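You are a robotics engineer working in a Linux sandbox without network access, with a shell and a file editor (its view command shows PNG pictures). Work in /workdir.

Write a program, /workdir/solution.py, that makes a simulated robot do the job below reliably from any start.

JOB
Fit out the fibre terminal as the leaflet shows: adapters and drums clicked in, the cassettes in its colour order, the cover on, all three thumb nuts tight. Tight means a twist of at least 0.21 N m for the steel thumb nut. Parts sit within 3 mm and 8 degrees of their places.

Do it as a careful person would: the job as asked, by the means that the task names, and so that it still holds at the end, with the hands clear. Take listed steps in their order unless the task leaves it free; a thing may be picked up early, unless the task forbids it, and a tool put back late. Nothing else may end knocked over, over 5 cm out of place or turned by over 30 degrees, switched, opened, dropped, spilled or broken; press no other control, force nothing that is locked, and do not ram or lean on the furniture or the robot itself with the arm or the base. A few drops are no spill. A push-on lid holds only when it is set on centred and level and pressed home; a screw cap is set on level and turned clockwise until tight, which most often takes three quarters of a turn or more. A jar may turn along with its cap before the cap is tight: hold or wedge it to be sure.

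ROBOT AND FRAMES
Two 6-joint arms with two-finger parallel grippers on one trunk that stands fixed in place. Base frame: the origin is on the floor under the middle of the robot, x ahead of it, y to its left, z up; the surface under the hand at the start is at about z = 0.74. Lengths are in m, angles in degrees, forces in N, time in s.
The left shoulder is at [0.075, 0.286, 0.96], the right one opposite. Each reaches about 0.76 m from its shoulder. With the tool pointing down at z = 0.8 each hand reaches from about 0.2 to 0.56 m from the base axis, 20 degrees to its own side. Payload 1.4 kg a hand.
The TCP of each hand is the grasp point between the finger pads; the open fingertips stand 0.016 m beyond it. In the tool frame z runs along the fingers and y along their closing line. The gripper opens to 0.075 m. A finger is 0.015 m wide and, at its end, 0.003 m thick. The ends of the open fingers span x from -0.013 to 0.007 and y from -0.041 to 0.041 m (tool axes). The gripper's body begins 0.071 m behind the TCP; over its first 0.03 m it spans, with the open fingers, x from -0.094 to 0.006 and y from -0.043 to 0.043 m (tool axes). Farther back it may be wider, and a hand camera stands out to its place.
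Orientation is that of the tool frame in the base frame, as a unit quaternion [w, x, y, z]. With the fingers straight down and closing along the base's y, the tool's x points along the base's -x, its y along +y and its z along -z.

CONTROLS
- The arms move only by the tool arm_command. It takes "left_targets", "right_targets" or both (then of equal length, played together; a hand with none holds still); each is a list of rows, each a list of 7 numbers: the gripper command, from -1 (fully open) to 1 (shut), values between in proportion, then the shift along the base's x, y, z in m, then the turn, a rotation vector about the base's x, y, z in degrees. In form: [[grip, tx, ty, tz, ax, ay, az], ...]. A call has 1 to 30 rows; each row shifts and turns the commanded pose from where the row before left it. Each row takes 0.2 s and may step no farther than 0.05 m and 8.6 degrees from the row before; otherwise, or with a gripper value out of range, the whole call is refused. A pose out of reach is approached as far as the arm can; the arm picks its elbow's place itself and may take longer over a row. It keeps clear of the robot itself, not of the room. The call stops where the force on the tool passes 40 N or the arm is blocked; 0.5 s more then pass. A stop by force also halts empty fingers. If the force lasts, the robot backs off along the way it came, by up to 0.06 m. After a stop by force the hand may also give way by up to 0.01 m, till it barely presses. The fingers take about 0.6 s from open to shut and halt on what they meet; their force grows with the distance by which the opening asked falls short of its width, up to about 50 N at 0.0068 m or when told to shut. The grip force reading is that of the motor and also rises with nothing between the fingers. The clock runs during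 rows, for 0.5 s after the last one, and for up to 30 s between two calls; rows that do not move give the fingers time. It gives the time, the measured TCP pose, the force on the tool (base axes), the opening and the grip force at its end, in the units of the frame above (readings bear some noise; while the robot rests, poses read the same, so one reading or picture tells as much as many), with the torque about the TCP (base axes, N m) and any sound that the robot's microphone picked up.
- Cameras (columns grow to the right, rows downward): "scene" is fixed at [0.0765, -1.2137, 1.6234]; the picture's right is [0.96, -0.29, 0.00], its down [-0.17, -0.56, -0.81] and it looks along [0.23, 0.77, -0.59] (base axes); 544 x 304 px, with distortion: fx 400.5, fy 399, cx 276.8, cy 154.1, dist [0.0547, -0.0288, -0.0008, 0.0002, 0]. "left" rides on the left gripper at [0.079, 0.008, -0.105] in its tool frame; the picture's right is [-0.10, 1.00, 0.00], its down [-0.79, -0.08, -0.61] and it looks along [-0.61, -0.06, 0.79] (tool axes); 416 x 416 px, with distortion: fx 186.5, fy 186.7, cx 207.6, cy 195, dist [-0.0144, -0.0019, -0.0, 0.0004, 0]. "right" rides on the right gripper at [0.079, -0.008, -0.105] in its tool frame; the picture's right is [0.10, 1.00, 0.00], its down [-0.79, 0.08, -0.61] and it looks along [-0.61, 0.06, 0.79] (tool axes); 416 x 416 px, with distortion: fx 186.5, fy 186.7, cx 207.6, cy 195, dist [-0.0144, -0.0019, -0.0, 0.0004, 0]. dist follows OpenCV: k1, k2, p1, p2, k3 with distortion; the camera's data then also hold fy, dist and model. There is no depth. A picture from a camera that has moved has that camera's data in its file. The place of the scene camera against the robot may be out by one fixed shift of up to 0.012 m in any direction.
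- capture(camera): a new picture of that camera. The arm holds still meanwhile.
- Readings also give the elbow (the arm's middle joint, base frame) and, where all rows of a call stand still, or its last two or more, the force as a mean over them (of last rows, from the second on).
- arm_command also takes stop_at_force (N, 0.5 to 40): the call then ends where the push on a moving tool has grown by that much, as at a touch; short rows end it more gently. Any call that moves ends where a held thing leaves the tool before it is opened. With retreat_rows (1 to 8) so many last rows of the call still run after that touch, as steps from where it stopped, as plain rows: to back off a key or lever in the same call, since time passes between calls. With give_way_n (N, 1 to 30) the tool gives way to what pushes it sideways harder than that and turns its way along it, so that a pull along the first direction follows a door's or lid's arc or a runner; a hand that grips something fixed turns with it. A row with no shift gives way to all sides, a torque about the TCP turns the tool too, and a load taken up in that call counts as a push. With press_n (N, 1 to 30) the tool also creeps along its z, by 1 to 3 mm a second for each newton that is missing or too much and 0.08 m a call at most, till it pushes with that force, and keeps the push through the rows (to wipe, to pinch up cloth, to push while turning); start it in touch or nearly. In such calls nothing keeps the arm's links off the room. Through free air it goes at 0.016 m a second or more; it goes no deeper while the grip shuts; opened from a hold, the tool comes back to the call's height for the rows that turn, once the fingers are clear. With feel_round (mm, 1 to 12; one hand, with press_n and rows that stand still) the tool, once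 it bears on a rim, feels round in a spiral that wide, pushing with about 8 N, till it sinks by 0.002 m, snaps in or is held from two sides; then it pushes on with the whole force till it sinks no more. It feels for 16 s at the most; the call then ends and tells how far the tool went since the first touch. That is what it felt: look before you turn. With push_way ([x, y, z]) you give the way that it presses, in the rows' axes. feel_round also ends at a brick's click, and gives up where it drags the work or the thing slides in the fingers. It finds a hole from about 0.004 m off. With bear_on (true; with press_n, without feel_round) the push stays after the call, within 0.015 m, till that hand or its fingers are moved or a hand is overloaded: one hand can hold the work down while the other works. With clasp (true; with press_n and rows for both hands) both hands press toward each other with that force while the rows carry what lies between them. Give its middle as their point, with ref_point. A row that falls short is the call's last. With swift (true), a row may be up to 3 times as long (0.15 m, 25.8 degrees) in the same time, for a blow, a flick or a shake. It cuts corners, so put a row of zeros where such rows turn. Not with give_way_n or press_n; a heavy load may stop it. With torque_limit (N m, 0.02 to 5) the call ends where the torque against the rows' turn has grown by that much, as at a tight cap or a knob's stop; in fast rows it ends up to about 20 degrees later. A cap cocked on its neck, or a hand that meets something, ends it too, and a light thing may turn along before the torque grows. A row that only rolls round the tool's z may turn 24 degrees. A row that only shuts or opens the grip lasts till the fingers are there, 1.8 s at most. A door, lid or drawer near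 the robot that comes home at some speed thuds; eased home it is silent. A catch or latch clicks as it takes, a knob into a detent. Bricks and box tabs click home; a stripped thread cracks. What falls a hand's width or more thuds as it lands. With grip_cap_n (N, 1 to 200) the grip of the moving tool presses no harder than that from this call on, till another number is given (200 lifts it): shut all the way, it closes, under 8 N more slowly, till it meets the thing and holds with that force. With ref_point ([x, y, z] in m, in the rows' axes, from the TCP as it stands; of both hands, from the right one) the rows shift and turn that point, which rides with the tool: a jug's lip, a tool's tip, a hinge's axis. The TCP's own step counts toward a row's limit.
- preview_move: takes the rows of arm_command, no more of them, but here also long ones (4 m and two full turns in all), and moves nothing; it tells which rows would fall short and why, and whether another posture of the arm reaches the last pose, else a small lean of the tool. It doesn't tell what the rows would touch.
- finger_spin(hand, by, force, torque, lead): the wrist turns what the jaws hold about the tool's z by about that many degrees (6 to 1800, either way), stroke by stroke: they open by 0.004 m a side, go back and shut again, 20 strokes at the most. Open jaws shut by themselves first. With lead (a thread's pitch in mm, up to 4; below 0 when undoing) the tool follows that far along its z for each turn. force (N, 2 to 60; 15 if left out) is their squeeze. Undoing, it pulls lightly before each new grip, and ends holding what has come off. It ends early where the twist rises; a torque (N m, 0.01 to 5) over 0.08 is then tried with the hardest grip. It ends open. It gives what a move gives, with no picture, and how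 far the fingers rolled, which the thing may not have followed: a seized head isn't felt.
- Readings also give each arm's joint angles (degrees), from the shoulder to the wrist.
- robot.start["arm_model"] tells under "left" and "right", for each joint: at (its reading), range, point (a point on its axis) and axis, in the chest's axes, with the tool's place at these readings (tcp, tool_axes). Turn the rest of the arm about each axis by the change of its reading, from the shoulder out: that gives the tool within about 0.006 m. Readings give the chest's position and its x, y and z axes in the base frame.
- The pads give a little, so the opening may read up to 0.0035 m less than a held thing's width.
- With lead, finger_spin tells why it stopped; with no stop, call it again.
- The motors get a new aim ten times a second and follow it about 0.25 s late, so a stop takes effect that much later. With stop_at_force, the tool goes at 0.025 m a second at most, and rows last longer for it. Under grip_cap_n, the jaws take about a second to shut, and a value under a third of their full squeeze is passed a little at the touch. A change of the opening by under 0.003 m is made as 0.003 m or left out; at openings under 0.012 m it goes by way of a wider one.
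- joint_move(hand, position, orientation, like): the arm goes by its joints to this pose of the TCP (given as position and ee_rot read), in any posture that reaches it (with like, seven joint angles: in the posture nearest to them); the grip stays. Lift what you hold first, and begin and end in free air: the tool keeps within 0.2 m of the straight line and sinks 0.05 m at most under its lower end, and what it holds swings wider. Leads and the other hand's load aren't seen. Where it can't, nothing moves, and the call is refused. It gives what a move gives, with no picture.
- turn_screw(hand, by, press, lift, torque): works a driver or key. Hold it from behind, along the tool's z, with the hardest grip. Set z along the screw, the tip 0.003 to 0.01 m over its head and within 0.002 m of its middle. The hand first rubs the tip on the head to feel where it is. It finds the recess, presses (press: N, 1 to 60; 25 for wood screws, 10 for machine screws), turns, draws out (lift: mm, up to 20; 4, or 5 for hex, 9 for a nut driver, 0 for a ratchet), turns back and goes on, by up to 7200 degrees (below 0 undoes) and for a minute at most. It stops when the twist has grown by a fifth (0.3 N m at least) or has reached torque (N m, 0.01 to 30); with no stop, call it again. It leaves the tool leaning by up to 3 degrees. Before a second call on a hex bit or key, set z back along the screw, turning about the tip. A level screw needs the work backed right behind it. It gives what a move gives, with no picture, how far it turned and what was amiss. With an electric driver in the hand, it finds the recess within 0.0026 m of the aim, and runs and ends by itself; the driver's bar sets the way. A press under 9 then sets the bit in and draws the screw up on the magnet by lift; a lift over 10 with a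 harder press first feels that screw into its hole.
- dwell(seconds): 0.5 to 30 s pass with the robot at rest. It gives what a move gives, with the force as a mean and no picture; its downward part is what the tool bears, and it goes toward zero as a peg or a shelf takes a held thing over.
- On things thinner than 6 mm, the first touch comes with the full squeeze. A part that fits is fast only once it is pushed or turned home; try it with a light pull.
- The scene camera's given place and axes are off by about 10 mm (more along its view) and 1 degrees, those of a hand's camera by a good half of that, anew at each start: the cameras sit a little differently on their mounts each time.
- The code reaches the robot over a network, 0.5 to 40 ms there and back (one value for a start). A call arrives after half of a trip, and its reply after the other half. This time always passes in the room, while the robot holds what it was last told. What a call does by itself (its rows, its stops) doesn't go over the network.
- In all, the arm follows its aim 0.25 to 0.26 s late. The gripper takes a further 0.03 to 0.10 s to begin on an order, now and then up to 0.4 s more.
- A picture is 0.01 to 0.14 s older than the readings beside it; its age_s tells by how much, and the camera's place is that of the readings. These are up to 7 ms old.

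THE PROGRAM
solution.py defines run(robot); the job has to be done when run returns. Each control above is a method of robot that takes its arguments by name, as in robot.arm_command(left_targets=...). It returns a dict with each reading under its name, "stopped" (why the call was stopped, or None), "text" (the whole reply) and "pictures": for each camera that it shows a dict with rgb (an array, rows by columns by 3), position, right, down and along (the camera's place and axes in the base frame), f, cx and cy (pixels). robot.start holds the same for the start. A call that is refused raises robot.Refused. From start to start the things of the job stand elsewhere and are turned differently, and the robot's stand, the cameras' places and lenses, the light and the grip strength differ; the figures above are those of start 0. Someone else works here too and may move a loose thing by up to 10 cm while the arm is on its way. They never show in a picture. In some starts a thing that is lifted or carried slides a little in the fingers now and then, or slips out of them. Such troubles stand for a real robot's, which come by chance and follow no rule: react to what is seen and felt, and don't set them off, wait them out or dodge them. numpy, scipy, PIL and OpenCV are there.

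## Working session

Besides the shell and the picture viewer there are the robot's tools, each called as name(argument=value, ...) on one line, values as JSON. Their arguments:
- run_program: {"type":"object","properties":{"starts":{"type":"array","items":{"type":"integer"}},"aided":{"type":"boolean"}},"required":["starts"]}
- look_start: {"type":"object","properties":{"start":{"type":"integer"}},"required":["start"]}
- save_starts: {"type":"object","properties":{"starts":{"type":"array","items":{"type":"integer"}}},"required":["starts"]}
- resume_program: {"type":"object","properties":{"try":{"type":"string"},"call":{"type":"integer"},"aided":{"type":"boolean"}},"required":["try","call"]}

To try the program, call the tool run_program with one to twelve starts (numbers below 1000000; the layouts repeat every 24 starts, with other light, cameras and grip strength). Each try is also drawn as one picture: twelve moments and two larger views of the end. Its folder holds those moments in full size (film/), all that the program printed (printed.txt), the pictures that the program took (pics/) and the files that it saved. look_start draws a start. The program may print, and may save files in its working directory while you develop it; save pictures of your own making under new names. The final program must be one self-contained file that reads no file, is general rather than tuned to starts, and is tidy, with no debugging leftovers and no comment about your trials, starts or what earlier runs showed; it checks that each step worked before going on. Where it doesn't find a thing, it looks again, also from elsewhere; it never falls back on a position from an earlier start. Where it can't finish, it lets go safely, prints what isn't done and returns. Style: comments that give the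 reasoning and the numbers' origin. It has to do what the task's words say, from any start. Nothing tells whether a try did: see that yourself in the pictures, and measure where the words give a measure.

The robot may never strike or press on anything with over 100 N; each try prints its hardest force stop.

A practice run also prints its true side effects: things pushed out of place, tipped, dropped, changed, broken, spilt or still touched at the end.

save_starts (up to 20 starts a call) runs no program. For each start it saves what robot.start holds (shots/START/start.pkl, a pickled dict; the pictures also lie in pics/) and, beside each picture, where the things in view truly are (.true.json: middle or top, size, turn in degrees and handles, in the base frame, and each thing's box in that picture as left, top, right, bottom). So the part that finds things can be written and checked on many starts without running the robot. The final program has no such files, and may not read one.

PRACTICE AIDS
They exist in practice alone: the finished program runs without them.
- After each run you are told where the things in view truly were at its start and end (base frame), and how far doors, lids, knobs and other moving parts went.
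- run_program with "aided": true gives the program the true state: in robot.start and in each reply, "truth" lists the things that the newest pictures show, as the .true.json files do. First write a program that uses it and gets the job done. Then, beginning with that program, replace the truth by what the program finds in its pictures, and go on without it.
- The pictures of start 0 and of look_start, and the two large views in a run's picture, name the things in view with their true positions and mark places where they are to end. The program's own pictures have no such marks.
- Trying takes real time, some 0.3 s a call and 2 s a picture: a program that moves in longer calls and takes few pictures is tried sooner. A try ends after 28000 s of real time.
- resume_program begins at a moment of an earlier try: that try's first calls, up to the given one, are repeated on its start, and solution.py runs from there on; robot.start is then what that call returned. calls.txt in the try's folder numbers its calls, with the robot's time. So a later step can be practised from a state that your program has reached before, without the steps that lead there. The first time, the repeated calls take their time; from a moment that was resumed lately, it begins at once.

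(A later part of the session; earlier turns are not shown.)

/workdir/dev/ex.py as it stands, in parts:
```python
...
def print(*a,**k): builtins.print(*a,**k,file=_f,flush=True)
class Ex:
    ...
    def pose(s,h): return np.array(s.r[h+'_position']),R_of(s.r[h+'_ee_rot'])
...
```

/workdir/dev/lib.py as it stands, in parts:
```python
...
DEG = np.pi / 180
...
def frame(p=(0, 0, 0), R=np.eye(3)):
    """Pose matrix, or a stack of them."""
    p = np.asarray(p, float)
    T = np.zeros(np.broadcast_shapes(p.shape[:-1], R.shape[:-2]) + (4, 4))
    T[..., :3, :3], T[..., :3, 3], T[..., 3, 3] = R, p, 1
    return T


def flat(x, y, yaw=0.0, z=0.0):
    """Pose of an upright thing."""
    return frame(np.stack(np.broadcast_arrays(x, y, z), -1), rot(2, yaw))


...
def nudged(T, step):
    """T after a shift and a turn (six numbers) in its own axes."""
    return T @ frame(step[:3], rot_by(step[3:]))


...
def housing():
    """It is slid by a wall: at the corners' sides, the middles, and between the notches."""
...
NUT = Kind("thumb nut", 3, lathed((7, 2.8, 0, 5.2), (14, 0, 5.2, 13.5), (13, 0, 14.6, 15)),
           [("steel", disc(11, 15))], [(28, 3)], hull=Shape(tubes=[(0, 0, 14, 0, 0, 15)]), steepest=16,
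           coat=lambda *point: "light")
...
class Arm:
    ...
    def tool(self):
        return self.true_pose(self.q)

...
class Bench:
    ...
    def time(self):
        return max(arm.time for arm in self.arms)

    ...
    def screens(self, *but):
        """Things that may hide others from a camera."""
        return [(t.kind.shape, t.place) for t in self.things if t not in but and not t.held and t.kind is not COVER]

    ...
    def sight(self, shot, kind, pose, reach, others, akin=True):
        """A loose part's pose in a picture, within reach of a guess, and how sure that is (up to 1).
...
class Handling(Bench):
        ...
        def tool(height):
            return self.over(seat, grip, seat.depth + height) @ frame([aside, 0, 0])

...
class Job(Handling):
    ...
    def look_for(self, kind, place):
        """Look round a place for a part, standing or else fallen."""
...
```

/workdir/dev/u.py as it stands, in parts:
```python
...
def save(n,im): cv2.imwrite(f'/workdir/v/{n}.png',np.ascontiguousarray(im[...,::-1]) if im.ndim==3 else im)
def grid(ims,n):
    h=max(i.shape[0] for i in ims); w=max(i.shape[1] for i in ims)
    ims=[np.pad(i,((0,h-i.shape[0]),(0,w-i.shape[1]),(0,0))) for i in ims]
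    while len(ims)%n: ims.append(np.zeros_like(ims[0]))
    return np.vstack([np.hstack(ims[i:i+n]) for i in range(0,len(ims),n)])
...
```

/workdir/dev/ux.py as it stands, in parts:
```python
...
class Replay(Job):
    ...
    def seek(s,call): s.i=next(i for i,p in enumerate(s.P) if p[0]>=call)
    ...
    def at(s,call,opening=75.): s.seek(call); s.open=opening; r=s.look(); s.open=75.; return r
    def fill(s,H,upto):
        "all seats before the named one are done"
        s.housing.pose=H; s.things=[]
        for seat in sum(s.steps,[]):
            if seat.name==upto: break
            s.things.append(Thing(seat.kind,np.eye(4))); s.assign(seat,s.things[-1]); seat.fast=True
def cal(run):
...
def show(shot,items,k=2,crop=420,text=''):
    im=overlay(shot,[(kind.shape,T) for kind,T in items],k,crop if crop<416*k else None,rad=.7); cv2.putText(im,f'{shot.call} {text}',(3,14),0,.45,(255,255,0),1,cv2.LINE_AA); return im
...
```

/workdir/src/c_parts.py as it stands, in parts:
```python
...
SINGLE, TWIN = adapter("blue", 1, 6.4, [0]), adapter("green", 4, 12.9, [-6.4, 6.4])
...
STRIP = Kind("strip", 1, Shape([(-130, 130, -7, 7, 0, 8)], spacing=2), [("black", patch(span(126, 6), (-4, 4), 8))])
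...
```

```bash
cd /workdir/dev; export OMP_NUM_THREADS=1; sed -n 1924,1930p ../runs/034_start407/calls.txt; sed -n 1962,1978p ../runs/034_start407/calls.txt;  cat > /tmp/t1.py <<'E'
from ux import *
import sys,time,io
rng=np.random.default_rng(1)
for i in range(8):
  j=cal('034_start407'); DEV.f=io.StringIO()
  j.fill(nudged(flat(459,-53,-3*DEG),rng.normal(0,1,6)*[4,4,2,DEG/2,DEG/2,DEG/2]),'right cover nut'); j.tumbled={NUT}
  j.seek(1918); t=time.process_time(); j.look_for(NUT,np.array([556.,-250,0])+rng.normal(0,4,3)*[1,1,0]); print([l for l in DEV.f.getvalue().splitlines() if 'lie' in l],[ (t.kind.name,DEV.xyw(t.pose)) for t in j.things if not t.seat],time.process_time()-t)
E
PYTHONPATH=.:$PYTHONPATH python /tmp/t1.py
```

```text
1924 2881.8 s dwell
1925 2881.8 s capture
1926 2902.3 s arm_command
1927 2903.3 s dwell
1928 2903.3 s capture
1929 2905.3 s arm_command
1930 2906.3 s dwell
1962 2941.9 s dwell
1963 2942.0 s capture
1964 2959.0 s arm_command
1965 2961.7 s arm_command
1966 2962.7 s dwell
1967 2962.8 s capture
1968 2965.9 s arm_command
1969 2966.9 s dwell
1970 2966.9 s capture
1971 2972.5 s arm_command
1972 2973.5 s dwell
1973 2973.5 s capture
1974 2994.3 s arm_command
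1975 2995.3 s dwell
1976 2995.4 s capture
1977 2997.0 s arm_command
1978 2998.0 s dwell
['[2882s c1925 p-1] lie thumb nut [ 578 -181  174   17   88] [0.56, 0.64, 0.72]'] [('thumb nut', array([ 577, -173,  174,   16,    0]))] 15.152585113
['[2882s c1925 p-1] lie thumb nut [ 577 -163  -27   17   87] [0.64, 0.64, 0.52]'] [('thumb nut', array([ 577, -171,  -27,   16,    0]))] 14.005908184
['[2882s c1925 p-1] lie thumb nut [ 576 -163  -32   17   86] [0.65, 0.62, 0.44]'] [('thumb nut', array([ 576, -171,  -32,   16,    0]))] 14.998109225
['[2882s c1925 p-1] lie thumb nut [ 576 -163  -29   16   85] [0.65, 0.62, 0.52]'] [('thumb nut', array([ 576, -171,  -29,   16,    0]))] 14.766968537000004
['[2882s c1925 p-1] lie thumb nut [ 576 -163  -19   17   88] [0.64, 0.61, 0.6]'] [('thumb nut', array([ 576, -171,  -19,   16,    0]))] 15.024569034000002
['[2882s c1925 p-1] lie thumb nut [ 576 -163  -25   17   86] [0.64, 0.62, 0.5]'] [('thumb nut', array([ 576, -171,  -25,   16,    0]))] 15.785568708
['[2882s c1925 p-1] lie thumb nut [ 576 -163  -25   17   86] [0.64, 0.61, 0.52]'] [('thumb nut', array([ 576, -171,  -25,   16,    0]))] 14.618846559999994
['[2882s c1925 p-1] lie thumb nut [ 576 -163  -15   17   89] [0.59, 0.59, 0.57]'] [('thumb nut', array([ 576, -170,  -15,   16,    0]))] 15.30843540699999
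```

```bash
cd /workdir/dev; export OMP_NUM_THREADS=1; for s in 397 398 399 400 401 402 403 404 405 406; do echo "== $s: $(tail -1 ../runs/034_start$s/calls.txt)"; uniq -c ../runs/034_start$s/printed.txt | cut -c1-150; done; cat > /tmp/t2.py <<'E'
from ux import *
import sys
j=cal(sys.argv[1]); print(DEV.xyw(j.housing.pose),np.ravel(j.table),'strip',DEV.xyw(j.strip.pose),'leaflet',DEV.xyw(j.leaflet.pose)); print([(t.kind.name,*DEV.xyw(t.pose)[:3].tolist()) for t in j.things],[k.name for k in j.missing])
def target(s):
    a=s.arm; d=s.tool[:3,:3]@[-np.sin(16*DEG),0,np.cos(16*DEG)]; e=s.pose[:3,3]; return (e-d*e[2]/d[2])[:2].round().astype(int), round(e[2]/-d[2])
for c,t,f in j.P:
  if int(sys.argv[2])<=c<=int(sys.argv[3]):
    s=j.at(c); print(c,round(t),s.arm.name[0],DEV.xyw(s.tool),*target(s))
E
PYTHONPATH=.:$PYTHONPATH python /tmp/t2.py 034_start403 80 520
```

```text
== 397: 1787 2663.8 s arm_command
      1 The terminal is fitted out.
== 398: 1455 2264.9 s arm_command
      2 Setback: the thumb nut has left the fingers
      1 The terminal is fitted out.
== 399: 1583 2383.3 s arm_command
      1 Setback: the grommet is not where it was
      1 The terminal is fitted out.
== 400: 1981 3087.8 s arm_command
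      1 Setback: the left arm: stopped in row 24 (left hand): the held thing left the tool; the commanded pose is now the measured one
      1 Setback: the brown cassette has left the fingers
      1 Setback: the stack nut cannot be fitted as it is held
      1 Setback: the grommet is not where it was
      1 Setback: the thumb nut is not where it was
      1 Setback: the right cover nut cannot be fitted as it is held
      1 Setback: the right arm: stopped in row 4 (right hand): the held thing left the tool; the commanded pose is now the measured one
      2 Setback: the thumb nut has left the fingers
      1 The terminal is fitted out.
== 401: 1656 2660.9 s arm_command
      3 Setback: the drum is not where it was
      1 Setback: the grommet is not where it was
      1 The terminal is fitted out.
== 402: 1380 2119.1 s arm_command
      1 Setback: the green adapter cannot be taken as planned
      1 Setback: the grommet is not where it was
      1 Setback: the left cover nut cannot be fitted as it is held
      1 The terminal is fitted out.
== 403: 1515 2667.6 s arm_command
      1 Setback: the green adapter was not gripped properly
      1 Setback: the green adapter is out of reach
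      1 Setback: the green adapter was not gripped properly
      9 Setback: the green adapter is out of reach
      1 The terminal is fitted out.
== 404: 1517 2368.8 s arm_command
      1 Setback: the green adapter cannot be taken as planned
      1 Setback: the left arm: stopped in row 1 (left hand): the force on the tool passed its limit at 40 N (the readings are from after the stop); th
      1 Setback: the blue cassette cannot be fitted as it is held
      1 Setback: the brown cassette does not enter its guides
      1 Setback: the grommet is not where it was
      1 The terminal is fitted out.
== 405: 1425 2237.9 s arm_command
      1 The terminal is fitted out.
== 406: 1512 2434.7 s arm_command
      1 Setback: the green adapter is not where it was
      2 Setback: the blue cassette is not where it was
      3 Setback: the drum is not where it was
      1 Setback: the grommet is not where it was
      1 Setback: the right arm: stopped in row 3 (right hand): the held thing left the tool; the commanded pose is now the measured one
      1 Setback: the cover has left the fingers
      1 The terminal is fitted out.
[518  40 -89   0   0] [ 261 -569  901  628] strip [336 214  89   0   0] leaflet [792 -62 -81   0   0]
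[('cover', 540, -269, -92), ('splitter', 416, 236, -66), ('blue cassette', 515, 452, 71), ('orange cassette', 608, 244, 82), ('green cassette', 513, 269, -87), ('brown cassette', 756, 433, 13), ('green adapter', 330, 330, -77), ('green adapter', 334, 77, -94), ('green adapter', 338, 233, -92), ('green adapter', 337, 140, -90), ('blue adapter', 337, 180, -90), ('drum', 377, 428, 0), ('drum', 407, 358, 0), ('capsule', 367, -398, 0), ('grommet', 497, -466, 36), ('grommet', 300, -327, 87), ('grommet', 317, -372, -18), ('thumb nut', 344, -47, 0), ('thumb nut', 282, -30, 0), ('thumb nut', 378, -268, 0)] []
80 114 l [340 385 169 216 180] [341 399] 330
83 116 l [467 397 163 216 172] [500 401] 332
86 119 l [ 574  371 -171  200  156] [659 398] 333
89 122 l [565 146 132 194 156] [657 133] 328
92 156 l [341 183  90  81 172] [355 213] 184
96 166 l [337 183  90  40 172] [350 232] 139
105 174 l [335 181  90  60 172] [348 221] 162
109 179 l [463 117  91 106 172] [476 137] 211
114 183 l [462 117  91  47 171] [474 162] 147
121 191 l [460 119  91  36 170] [473 169] 133
133 203 l [459 120  91  72 171] [471 153] 174
136 208 l [338  74  86  74 172] [353 106] 177
140 217 l [334  78  86  38 171] [351 126] 137
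150 226 l [334  77  86  58 172] [349 117] 159
153 230 l [462  88  91 103 172] [475 108] 209
158 234 l [461  88  91  45 172] [473 134] 144
165 242 l [461  88  91  33 171] [473 139] 131
174 251 l [458  89  91  71 172] [470 124] 173
177 256 l [339 140  90  81 172] [352 169] 184
181 264 l [336 141  90  40 172] [350 189] 139
190 272 l [334 143  89  60 172] [347 182] 161
193 276 l [464  52  91 106 171] [478  70] 212
198 280 l [462  50  91  48 171] [475  94] 148
204 285 l [460  50  91  36 171] [473 100] 134
214 295 l [460  51  91  75 172] [472  84] 178
217 300 l [339 233  88  82 172] [354 262] 186
220 309 l [339 235  88  42 172] [354 282] 141
231 318 l [337 237  88  60 172] [351 276] 161
234 322 l [462  11  91 107 172] [475  29] 213
239 326 l [461  13  91  45 172] [474  60] 144
246 335 l [462  13  91  36 172] [475  63] 135
257 347 l [462  13  91  77 172] [474  46] 180
260 352 l [331 333 103  83 164] [340 355] 183
264 361 l [326 338 104  40 164] [328 386] 132
275 373 l [342 315 158 136 180] [325 336] 246
278 376 l [ 351  340 -143  136  180] [324 336] 246
281 381 l [315 311  98 135 180] [325 337] 245
284 406 l [345 304 155 136 180] [329 326] 246
287 412 l [329 323 -79  82 164] [320 301] 182
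291 420 l [329 316 -80  40 164] [325 268] 132
302 434 l [345 295 154 136 180] [330 318] 246
305 437 l [ 357  317 -147  135  180] [329 316] 245
308 442 l [318 291  94 135 180] [329 316] 246
311 469 l [ 350  329 -145  135  180] [323 326] 245
314 471 l [ 350  329 -145  135  180] [323 326] 245
317 475 l [327 299 126 135 180] [323 326] 245
320 500 l [340 302 155 135 180] [324 324] 246
323 504 l [ 346  342 -115  134  180] [323 325] 245
326 509 l [340 304 156 135 180] [323 326] 246
329 532 l [ 349  314 -174  136  180] [324 325] 246
332 536 l [334 350 -85 134 180] [322 325] 244
335 544 l [313 301  96 135 180] [324 326] 246
338 572 l [ 351  329 -144  134  180] [323 326] 245
341 574 l [ 351  329 -144  134  180] [323 326] 245
344 578 l [326 300 127 135 180] [321 327] 245
347 603 l [340 302 156 135 180] [324 324] 245
350 607 l [ 352  328 -145  134  180] [324 325] 245
353 612 l [315 301  96 135 180] [325 327] 246
356 639 l [341 304 156 135 180] [324 326] 245
359 642 l [ 350  329 -144  135  180] [322 326] 245
362 647 l [328 299 127 134 180] [323 327] 245
365 671 l [ 347  315 -174  134  180] [322 326] 245
368 676 l [333 350 -84 134 179] [321 324] 245
371 683 l [312 301  97 133 180] [322 327] 243
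374 709 l [340 302 156 135 180] [324 324] 245
378 713 l [ 350  328 -144  134  180] [323 324] 245
381 718 l [314 300  97 134 180] [324 326] 245
384 744 l [468 101 121 234 164] [519  45] 361
387 750 l [ 461  188 -134  218  180] [452 196] 332
391 754 l [ 292  186 -173  215  180] [288 199] 329
394 757 l [ 302  463 -113  218  180] [290 469] 332
397 760 l [ 429  467 -125  216  172] [447 472] 330
400 764 l [564 455 -73 213 164] [609 467] 332
403 767 l [565 175 -99 207 164] [606 194] 326
407 774 r [ 442 -202 -137  210  179] [ 454 -201] 333
410 777 r [ 284 -205 -127  207  180] [ 292 -204] 330
413 780 r [ 283 -466  173  210  180] [ 291 -474] 333
416 784 r [ 441 -471 -145  209  180] [ 451 -472] 332
419 786 r [ 549 -456 -137  200  164] [ 613 -471] 333
422 789 r [ 549 -215 -110  194  164] [ 610 -201] 327
425 819 r [493 -59 114 197 164] [546 -73] 327
428 821 r [390 -64 124 207 179] [390 -75] 330
431 825 r [ 395 -335   82  206  180] [ 388 -342] 329
434 828 r [ 530 -317   84  207  172] [ 549 -341] 332
437 830 r [ 627 -328   86  193  156] [ 704 -341] 331
440 834 r [ 601 -101  135  179  148] [708 -73] 333
444 843 l [503 123  65 206 164] [550  70] 331
447 846 l [379  72  55 215 180] [390  65] 329
450 849 l [378 335  97 215 180] [390 338] 329
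453 852 l [510 349  95 214 172] [552 338] 332
456 854 l [609 332  94 194 156] [710 338] 333
459 857 l [622 160  67 180 148] [711  68] 335
462 871 l [ 352  327 -144  133  180] [324 323] 243
465 873 l [ 352  327 -144  133  180] [324 323] 243
468 878 l [314 300  97 133 180] [324 326] 244
472 910 l [325 321 -87  71 158] [314 298] 165
476 917 l [324 321 -87  31 158] [313 267] 114
483 924 l [320 321 -87  47 158] [308 280] 135
486 932 l [465 -24  91 105 158] [479 -28] 208
491 936 l [463 -24  91  46 158] [475  17] 133
496 941 l [461 -23  91  36 158] [473  26] 120
505 950 l [459 -21  91  68 159] [471   3] 162
509 967 r [ 343  -51 -136   80  171] [333 -68] 193
513 970 r [ 344  -48 -136   37  172] [320 -79] 147
```

```bash
cd /workdir/dev; python cs.py 034_start403 c 260 264 275 278 281 284 287 291 302 305 308 320 462 468 472 476 483 486 s=300 n=6 crop=60,0,300
```

```text
18 pictures
```

View /workdir/v/a.png

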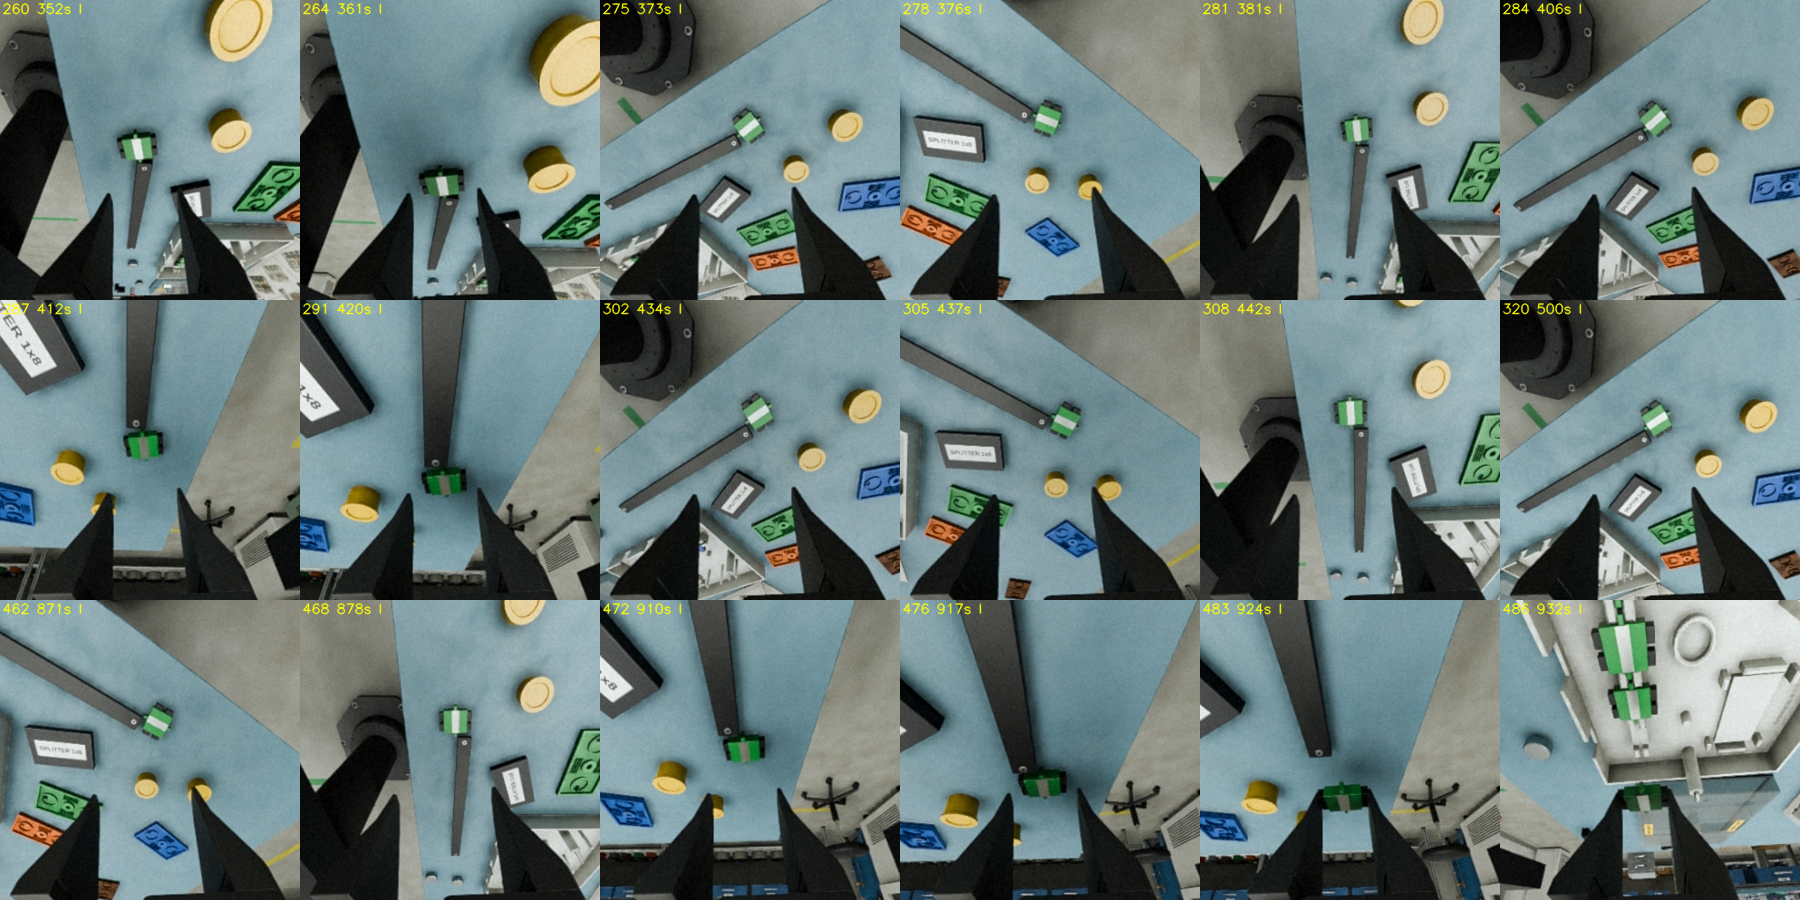

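```bash
cd /workdir/dev; sed -n 130,273p ../src/c_parts.py; cat > /tmp/t3.py <<'E'
from ux import *
import sys,time,io
j=cal('034_start403'); DEV.f=sys.stdout
ims=[]
for c in (92,136,177,217,260,264,287,291,275):
    s=j.at(c,52. if c!=275 else 75.)
    if c==260: j.things=[t for t in j.things if t.kind not in (SINGLE,TWIN) or t.pose[1,3]>300]
    out=[]
    for d in (0,-28,28):
        g=j.strip.pose@frame([d,0,0]); p,su=j.sight(s,STRIP,g,14,j.screens()); out.append((p,su)); print(c,d,DEV.xyw(p),round(su,2))
    ims.append(show(s,[(STRIP,max(out,key=lambda o:o[1])[0])],1,900))
save('a',grid(ims,5))
E
PYTHONPATH=.:$PYTHONPATH python /tmp/t3.py
```

```text
        """Points of the surface, the normals there, and their colours."""
        points, normals = self.shape.surface()
        return points, normals, np.array([self.coat(*point) for point in points])

    def middle(self):
        return (self.skin[0].min(0) + self.skin[0].max(0)) / 2

    def beyond(self, poses, points):
        """How far, in plan view, points lie outside the footprint at each pose."""
        local = abs(apply(inverse(poses), points)[..., :2])
        if self.round:
            return np.linalg.norm(local, axis=-1) - self.radius
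        x, y = np.moveaxis(local - self.half, -1, 0)
        return np.hypot(np.maximum(x, 0), np.maximum(y, 0)) + np.minimum(np.maximum(x, y), 0)


def adapter(colour, count, half, caps):
    marks = [(colour, patch(span(half - 2, 2.2), (-11, -8, 8, 11), 9)), ("pale", patch(span(half - 2, 2.2), [0], 9)),
             ("black", patch(caps, (-16.5, 16.5), 8))]
    return Kind(colour + " adapter", count, adapter_shape(half, caps), marks,
                [(38, 0), (2 * half + 9.4, 0, (0, 0), 90)], steepest=28,
                coat=lambda x, y, z: "black" if abs(y) > 13.7 else "plain" if abs(y) < 4.25 and z > 8 else colour)


def housing():
    """It is slid by a wall: at the corners' sides, the middles, and between the notches."""
    kind = Kind("housing", 1, housing_shape(), hull=Shape(*housing_solids(), spacing=20))
    places = [((x, HALF_Y - WALL / 2), 0) for x in (-100, -35, 35, 100)]
    places += [((HALF_X - WALL / 2, y), 90) for y in (-65, 65)]
    kind.holds = [Hold(WALL, 16, tilt, (0, 180), at, turn + flip)
                  for at, turn in places for flip in (0, 180) for tilt in (0, 16, 28)]
    return kind


HOUSING = housing()
SINGLE, TWIN = adapter("blue", 1, 6.4, [0]), adapter("green", 4, 12.9, [-6.4, 6.4])
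SPLITTER = Kind("splitter", 1, Shape([(-40, 40, -25, 25, 0, 12)], lines=rectangle(32, 10.9, 12)),
                [("pale", patch(span(29, 9.7), (-8.5, 8.5), 12)),
                 ("black", patch(span(36, 12), (-21, -16, 16, 21), 12))],
                [(50, 0), (50, 0, (-25, 0))], handles=[(-28, 0, 12), (28, 0, 12)], shrink=0.3,
                coat=lambda x, y, z: "light" if abs(x) < 32 and abs(y) < 10.9 and z > 11 else "black")
CASSETTES = [Kind(colour + " cassette", 1, cassette_shape(), [(colour, patch(span(47, 15.7), span(25, 12.5), 7))],
                  [(56, 0), (56, 0, (-35, 0))], button=(20, 18, 4), handles=[(-29, 0, 4), (29, 0, 4)])
             for colour in ("blue", "orange", "green", "brown")]  # from the bottom up, as in the leaflet
NUT = Kind("thumb nut", 3, lathed((7, 2.8, 0, 5.2), (14, 0, 5.2, 13.5), (13, 0, 14.6, 15)),
           [("steel", disc(11, 15))], [(28, 3)], hull=Shape(tubes=[(0, 0, 14, 0, 0, 15)]), steepest=16,
           coat=lambda *point: "light")
CAPSULE = Kind("capsule", 1, lathed((10.55, 0, 1.1, 24.4), (10.85, 0, 24.4, 28.9), (9.45, 0, 29.6, 30)),
               [("orange", disc(8, 30))], [(22, 12)], hull=Shape(tubes=[(0, 0, 11, 0, 0, 30)]), shrink=-0.15,
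               coat=lambda x, y, z: "orange" if z > 24.4 else "light")
DRUM = Kind("drum", 2, lathed((14.5, 5, 0, 16), (14.5, 0, 16, 19.9), (16.25, 11.6, 19.9, 22.1)),
            [("yellow", disc(14, 22))], [(32, 12)], steepest=22)
GROMMET = Kind("grommet", 3, grommet_shape(), [("black", np.transpose(mesh(span(12, 6), (-5, 5), (2, 20))))],
               [(15, 6), (15, 12, (-8, 0)), (29, 12, (0, 0), 90)], steepest=28, shrink=0.3)
COVER = Kind("cover", 1, Shape([HANDLE], lines=[*cover_lines(), *rectangle(HALF_X, HALF_Y, 0)], spacing=2),
             [("yellow", patch(span(27, 6.75), (83, 92), LID)), ("yellow", patch(span(27, 6.75), (-83, -92), LID)),
              ("pale", patch(span(30, 10), (-3, 3), 57))],
             [(14, LID + 3)], hull=Shape([(-HALF_X, HALF_X, -HALF_Y, HALF_Y, 0, LID), HANDLE], spacing=15),
             handles=[(0, -80, LID), (0, 80, LID), (-90, 0, LID), (90, 0, LID)])
BY_HANDLE = [Hold(14, RIM + LID + 4, tilt, (0, 180)) for tilt in TILTS]  # holds on the closed housing
KINDS = [COVER, SPLITTER, *CASSETTES, TWIN, SINGLE, DRUM, CAPSULE, GROMMET, NUT]

# What stays put: the strip that the adapters lie on, the leaflet on its easel (which leans
# back by 25 degrees from its front, -y), and the beam that carries the arms.
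STRIP = Kind("strip", 1, Shape([(-130, 130, -7, 7, 0, 8)], spacing=2), [("black", patch(span(126, 6), (-4, 4), 8))])
EASEL = Shape([(-225, 225, 0.36 * z - 85, 85, z, z + 40) for z in range(0, 320, 40)], spacing=200)
LEAFLET = Kind("leaflet", 1, EASEL, hull=EASEL)
TRUNK = Kind("trunk", 1, Shape([(-135, 135, -380, 380, 0, 165)], spacing=200))


class Seat:
    """Where a part belongs in the housing. Its underside meets the guides at the height
    entry. It is pressed home with push (N), or, without one, till it clicks."""

    def __init__(self, name, kind, x, y, z, entry, push=None):
        self.name, self.kind, self.pose, self.push = name, kind, frame([x, y, z]), push
        self.depth = entry - z
        self.thing, self.fast = None, False
        self.tries = 0  # to press or screw home what is on it
        self.turns = THREAD  # that a nut may still need


def leaflet_steps():
    """The seats of steps 2 to 10 of the leaflet; within each list the order is free."""
    sides = (("left", -1), ("right", 1))
    return [
        [Seat(f"adapter {i + 1}", TWIN if i else SINGLE, x, RAIL_Y, 17, 24) for i, (x, _) in enumerate(SLOTS)],
        [Seat("splitter", SPLITTER, *CRADLE, 9, 16, 10)],
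        *[[Seat(kind.name, kind, *STACK, FLOOR + 9 * i, 46, 6)] for i, kind in enumerate(CASSETTES)],
        [Seat("stack nut", NUT, *STACK, FLOOR + 36, 46.6, 4)],
        [Seat("capsule", CAPSULE, 0, MIDDLE_ROW, FLOOR, 9, 8)]
        + [Seat(f"{name} drum", DRUM, 62 * side, MIDDLE_ROW, FLOOR, 18.5) for name, side in sides],
        [Seat(f"grommet {i + 1}", GROMMET, x, WALL / 2 - HALF_Y, 11, RIM, 12) for i, x in enumerate(NOTCHES)],
        [Seat("cover", COVER, 0, 0, RIM, 44, 14)],
        [Seat(f"{name} cover nut", NUT, POST_X * side, 0, RIM + LID, 74, 4) for name, side in sides],
    ]


@functools.cache
def assembly(*seats):
    """The housing with the parts of these seats, as one shape."""
    parts = [(HOUSING.shape, np.zeros(3))] + [(seat.kind.shape, seat.pose[:3, 3]) for seat in seats]
    return Shape(np.vstack([shape.boxes + place[:, None] for shape, place in parts]),
                 np.vstack([shape.tubes + (x, y, 0, 0, z, z) for shape, (x, y, z) in parts]),
                 np.vstack([shape.lines + place for shape, place in parts]), spacing=2.5)


# The hand, in tool axes. At these depths z a finger runs from its front face back
# to the given x and is so thick; measured in pictures of one hand by the other.
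FINGER_Z = np.array([16, 6, -5, -12, -22, -31, -44, -52])
FINGER_BACK = np.array([-6.5, -16, -27, -35, -47, -62, -96, -96])
FINGER_THICK = np.array([2.8, 4.5, 6.4, 7.6, 11.7, 15.5, 21.5, 24])
FINGER_FRONT = 6.8
BODY = [(-96, 10, -48, 48, -101, -62), (-76, -12, -32, 32, -170, -101)]
# The outline of a finger as its own camera sees it: x, y beyond half the opening, z.
FINGER_OUTLINE = np.array([(-39.9, 1.9, -23), (-22.8, 0.5, -5), (-5.5, 0.3, 16), (6.5, 0.3, 16),
                           (6.5, 2.8, 16), (7, 7.4, -11.5), (7.1, 11.7, -22), (7, 19.4, -40)])
TIP = frame([0, 0, 16])


def hand_pieces(opening):
    """Corner points of convex pieces that together make up the hand."""
    pieces = [list(itertools.product(*np.reshape(box, (3, 2)))) for box in BODY]
    for side in (-1, 1):
        levels = [[(x, side * (opening / 2 + y), z) for x in (FINGER_FRONT, back) for y in (0, thick)]
                  for z, back, thick in zip(FINGER_Z, FINGER_BACK, FINGER_THICK)]
        levels.append([(x, y, -70) for x, y, _ in levels[-1]])
        pieces += [lower + upper for lower, upper in zip(levels, levels[1:])]
    return np.array(pieces, float)


def hand_points(opening, mount):
    """Points over the hand's surface, closest together near the fingertips."""
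    points = []
    for z in (16, 12, 7, 1, -6, -14, -23, -33, -44, -54):
        back, thick = (np.interp(-z, -FINGER_Z, table) for table in (FINGER_BACK, FINGER_THICK))
        for x in np.linspace(back, FINGER_FRONT, int((FINGER_FRONT - back) / (6 - z / 8)) + 2):
            points += [(x, side * (opening / 2 + y), z) for side in (-1, 1) for y in (0, thick)]
    for box in BODY:
        points += itertools.product(np.linspace(*box[:2], 5), np.linspace(*box[2:4], 5), box[5:])
    # The camera is a 20 mm cube just behind its lens, on a stick from the motor.
    cube = apply(mount, list(itertools.product((-11, 0, 11), (-11, 0, 11), (-22, 0))))
    return np.vstack([points, cube, np.linspace((-12, 0, -120), cube.mean(0), 6)])
92 0 [338 229  89   0   0] 0.49
92 -28 [338 180  89   0   0] 0.51
92 28 [339 242  89   0   0] 0.47
136 0 [340 213  89   0   0] 0.71
136 -28 [339 197  89   0   0] 0.43
136 28 [342 257  88   0   0] 0.66
177 0 [339 214  90   0   0] 0.45
177 -28 [339 178  90   0   0] 0.66
177 28 [339 254  90   0   0] 0.73
217 0 [339 205  90   0   0] 0.48
217 -28 [339 190  90   0   0] 0.48
217 28 [339 239  90   0   0] 0.42
260 0 [334 218  90   0   0] 0.64
260 -28 [334 191  90   0   0] 0.79
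260 28 [334 232  90   0   0] 0.52
264 0 [333 225  90   0   0] 0.58
264 -28 [333 190  90   0   0] 0.71
264 28 [333 226  90   0   0] 0.58
287 0 [338 230  90   0   0] 0.52
287 -28 [338 185  90   0   0] 0.59
287 28 [338 230  90   0   0] 0.51
291 0 [337 229  90   0   0] 0.37
291 -28 [337 177  90   0   0] 0.58
291 28 [337 229  90   0   0] 0.37
275 0 [336 218  90   0   0] 0.69
275 -28 [333 185  89   0   0] 0.72
275 28 [334 228  91   0   0] 0.62
```

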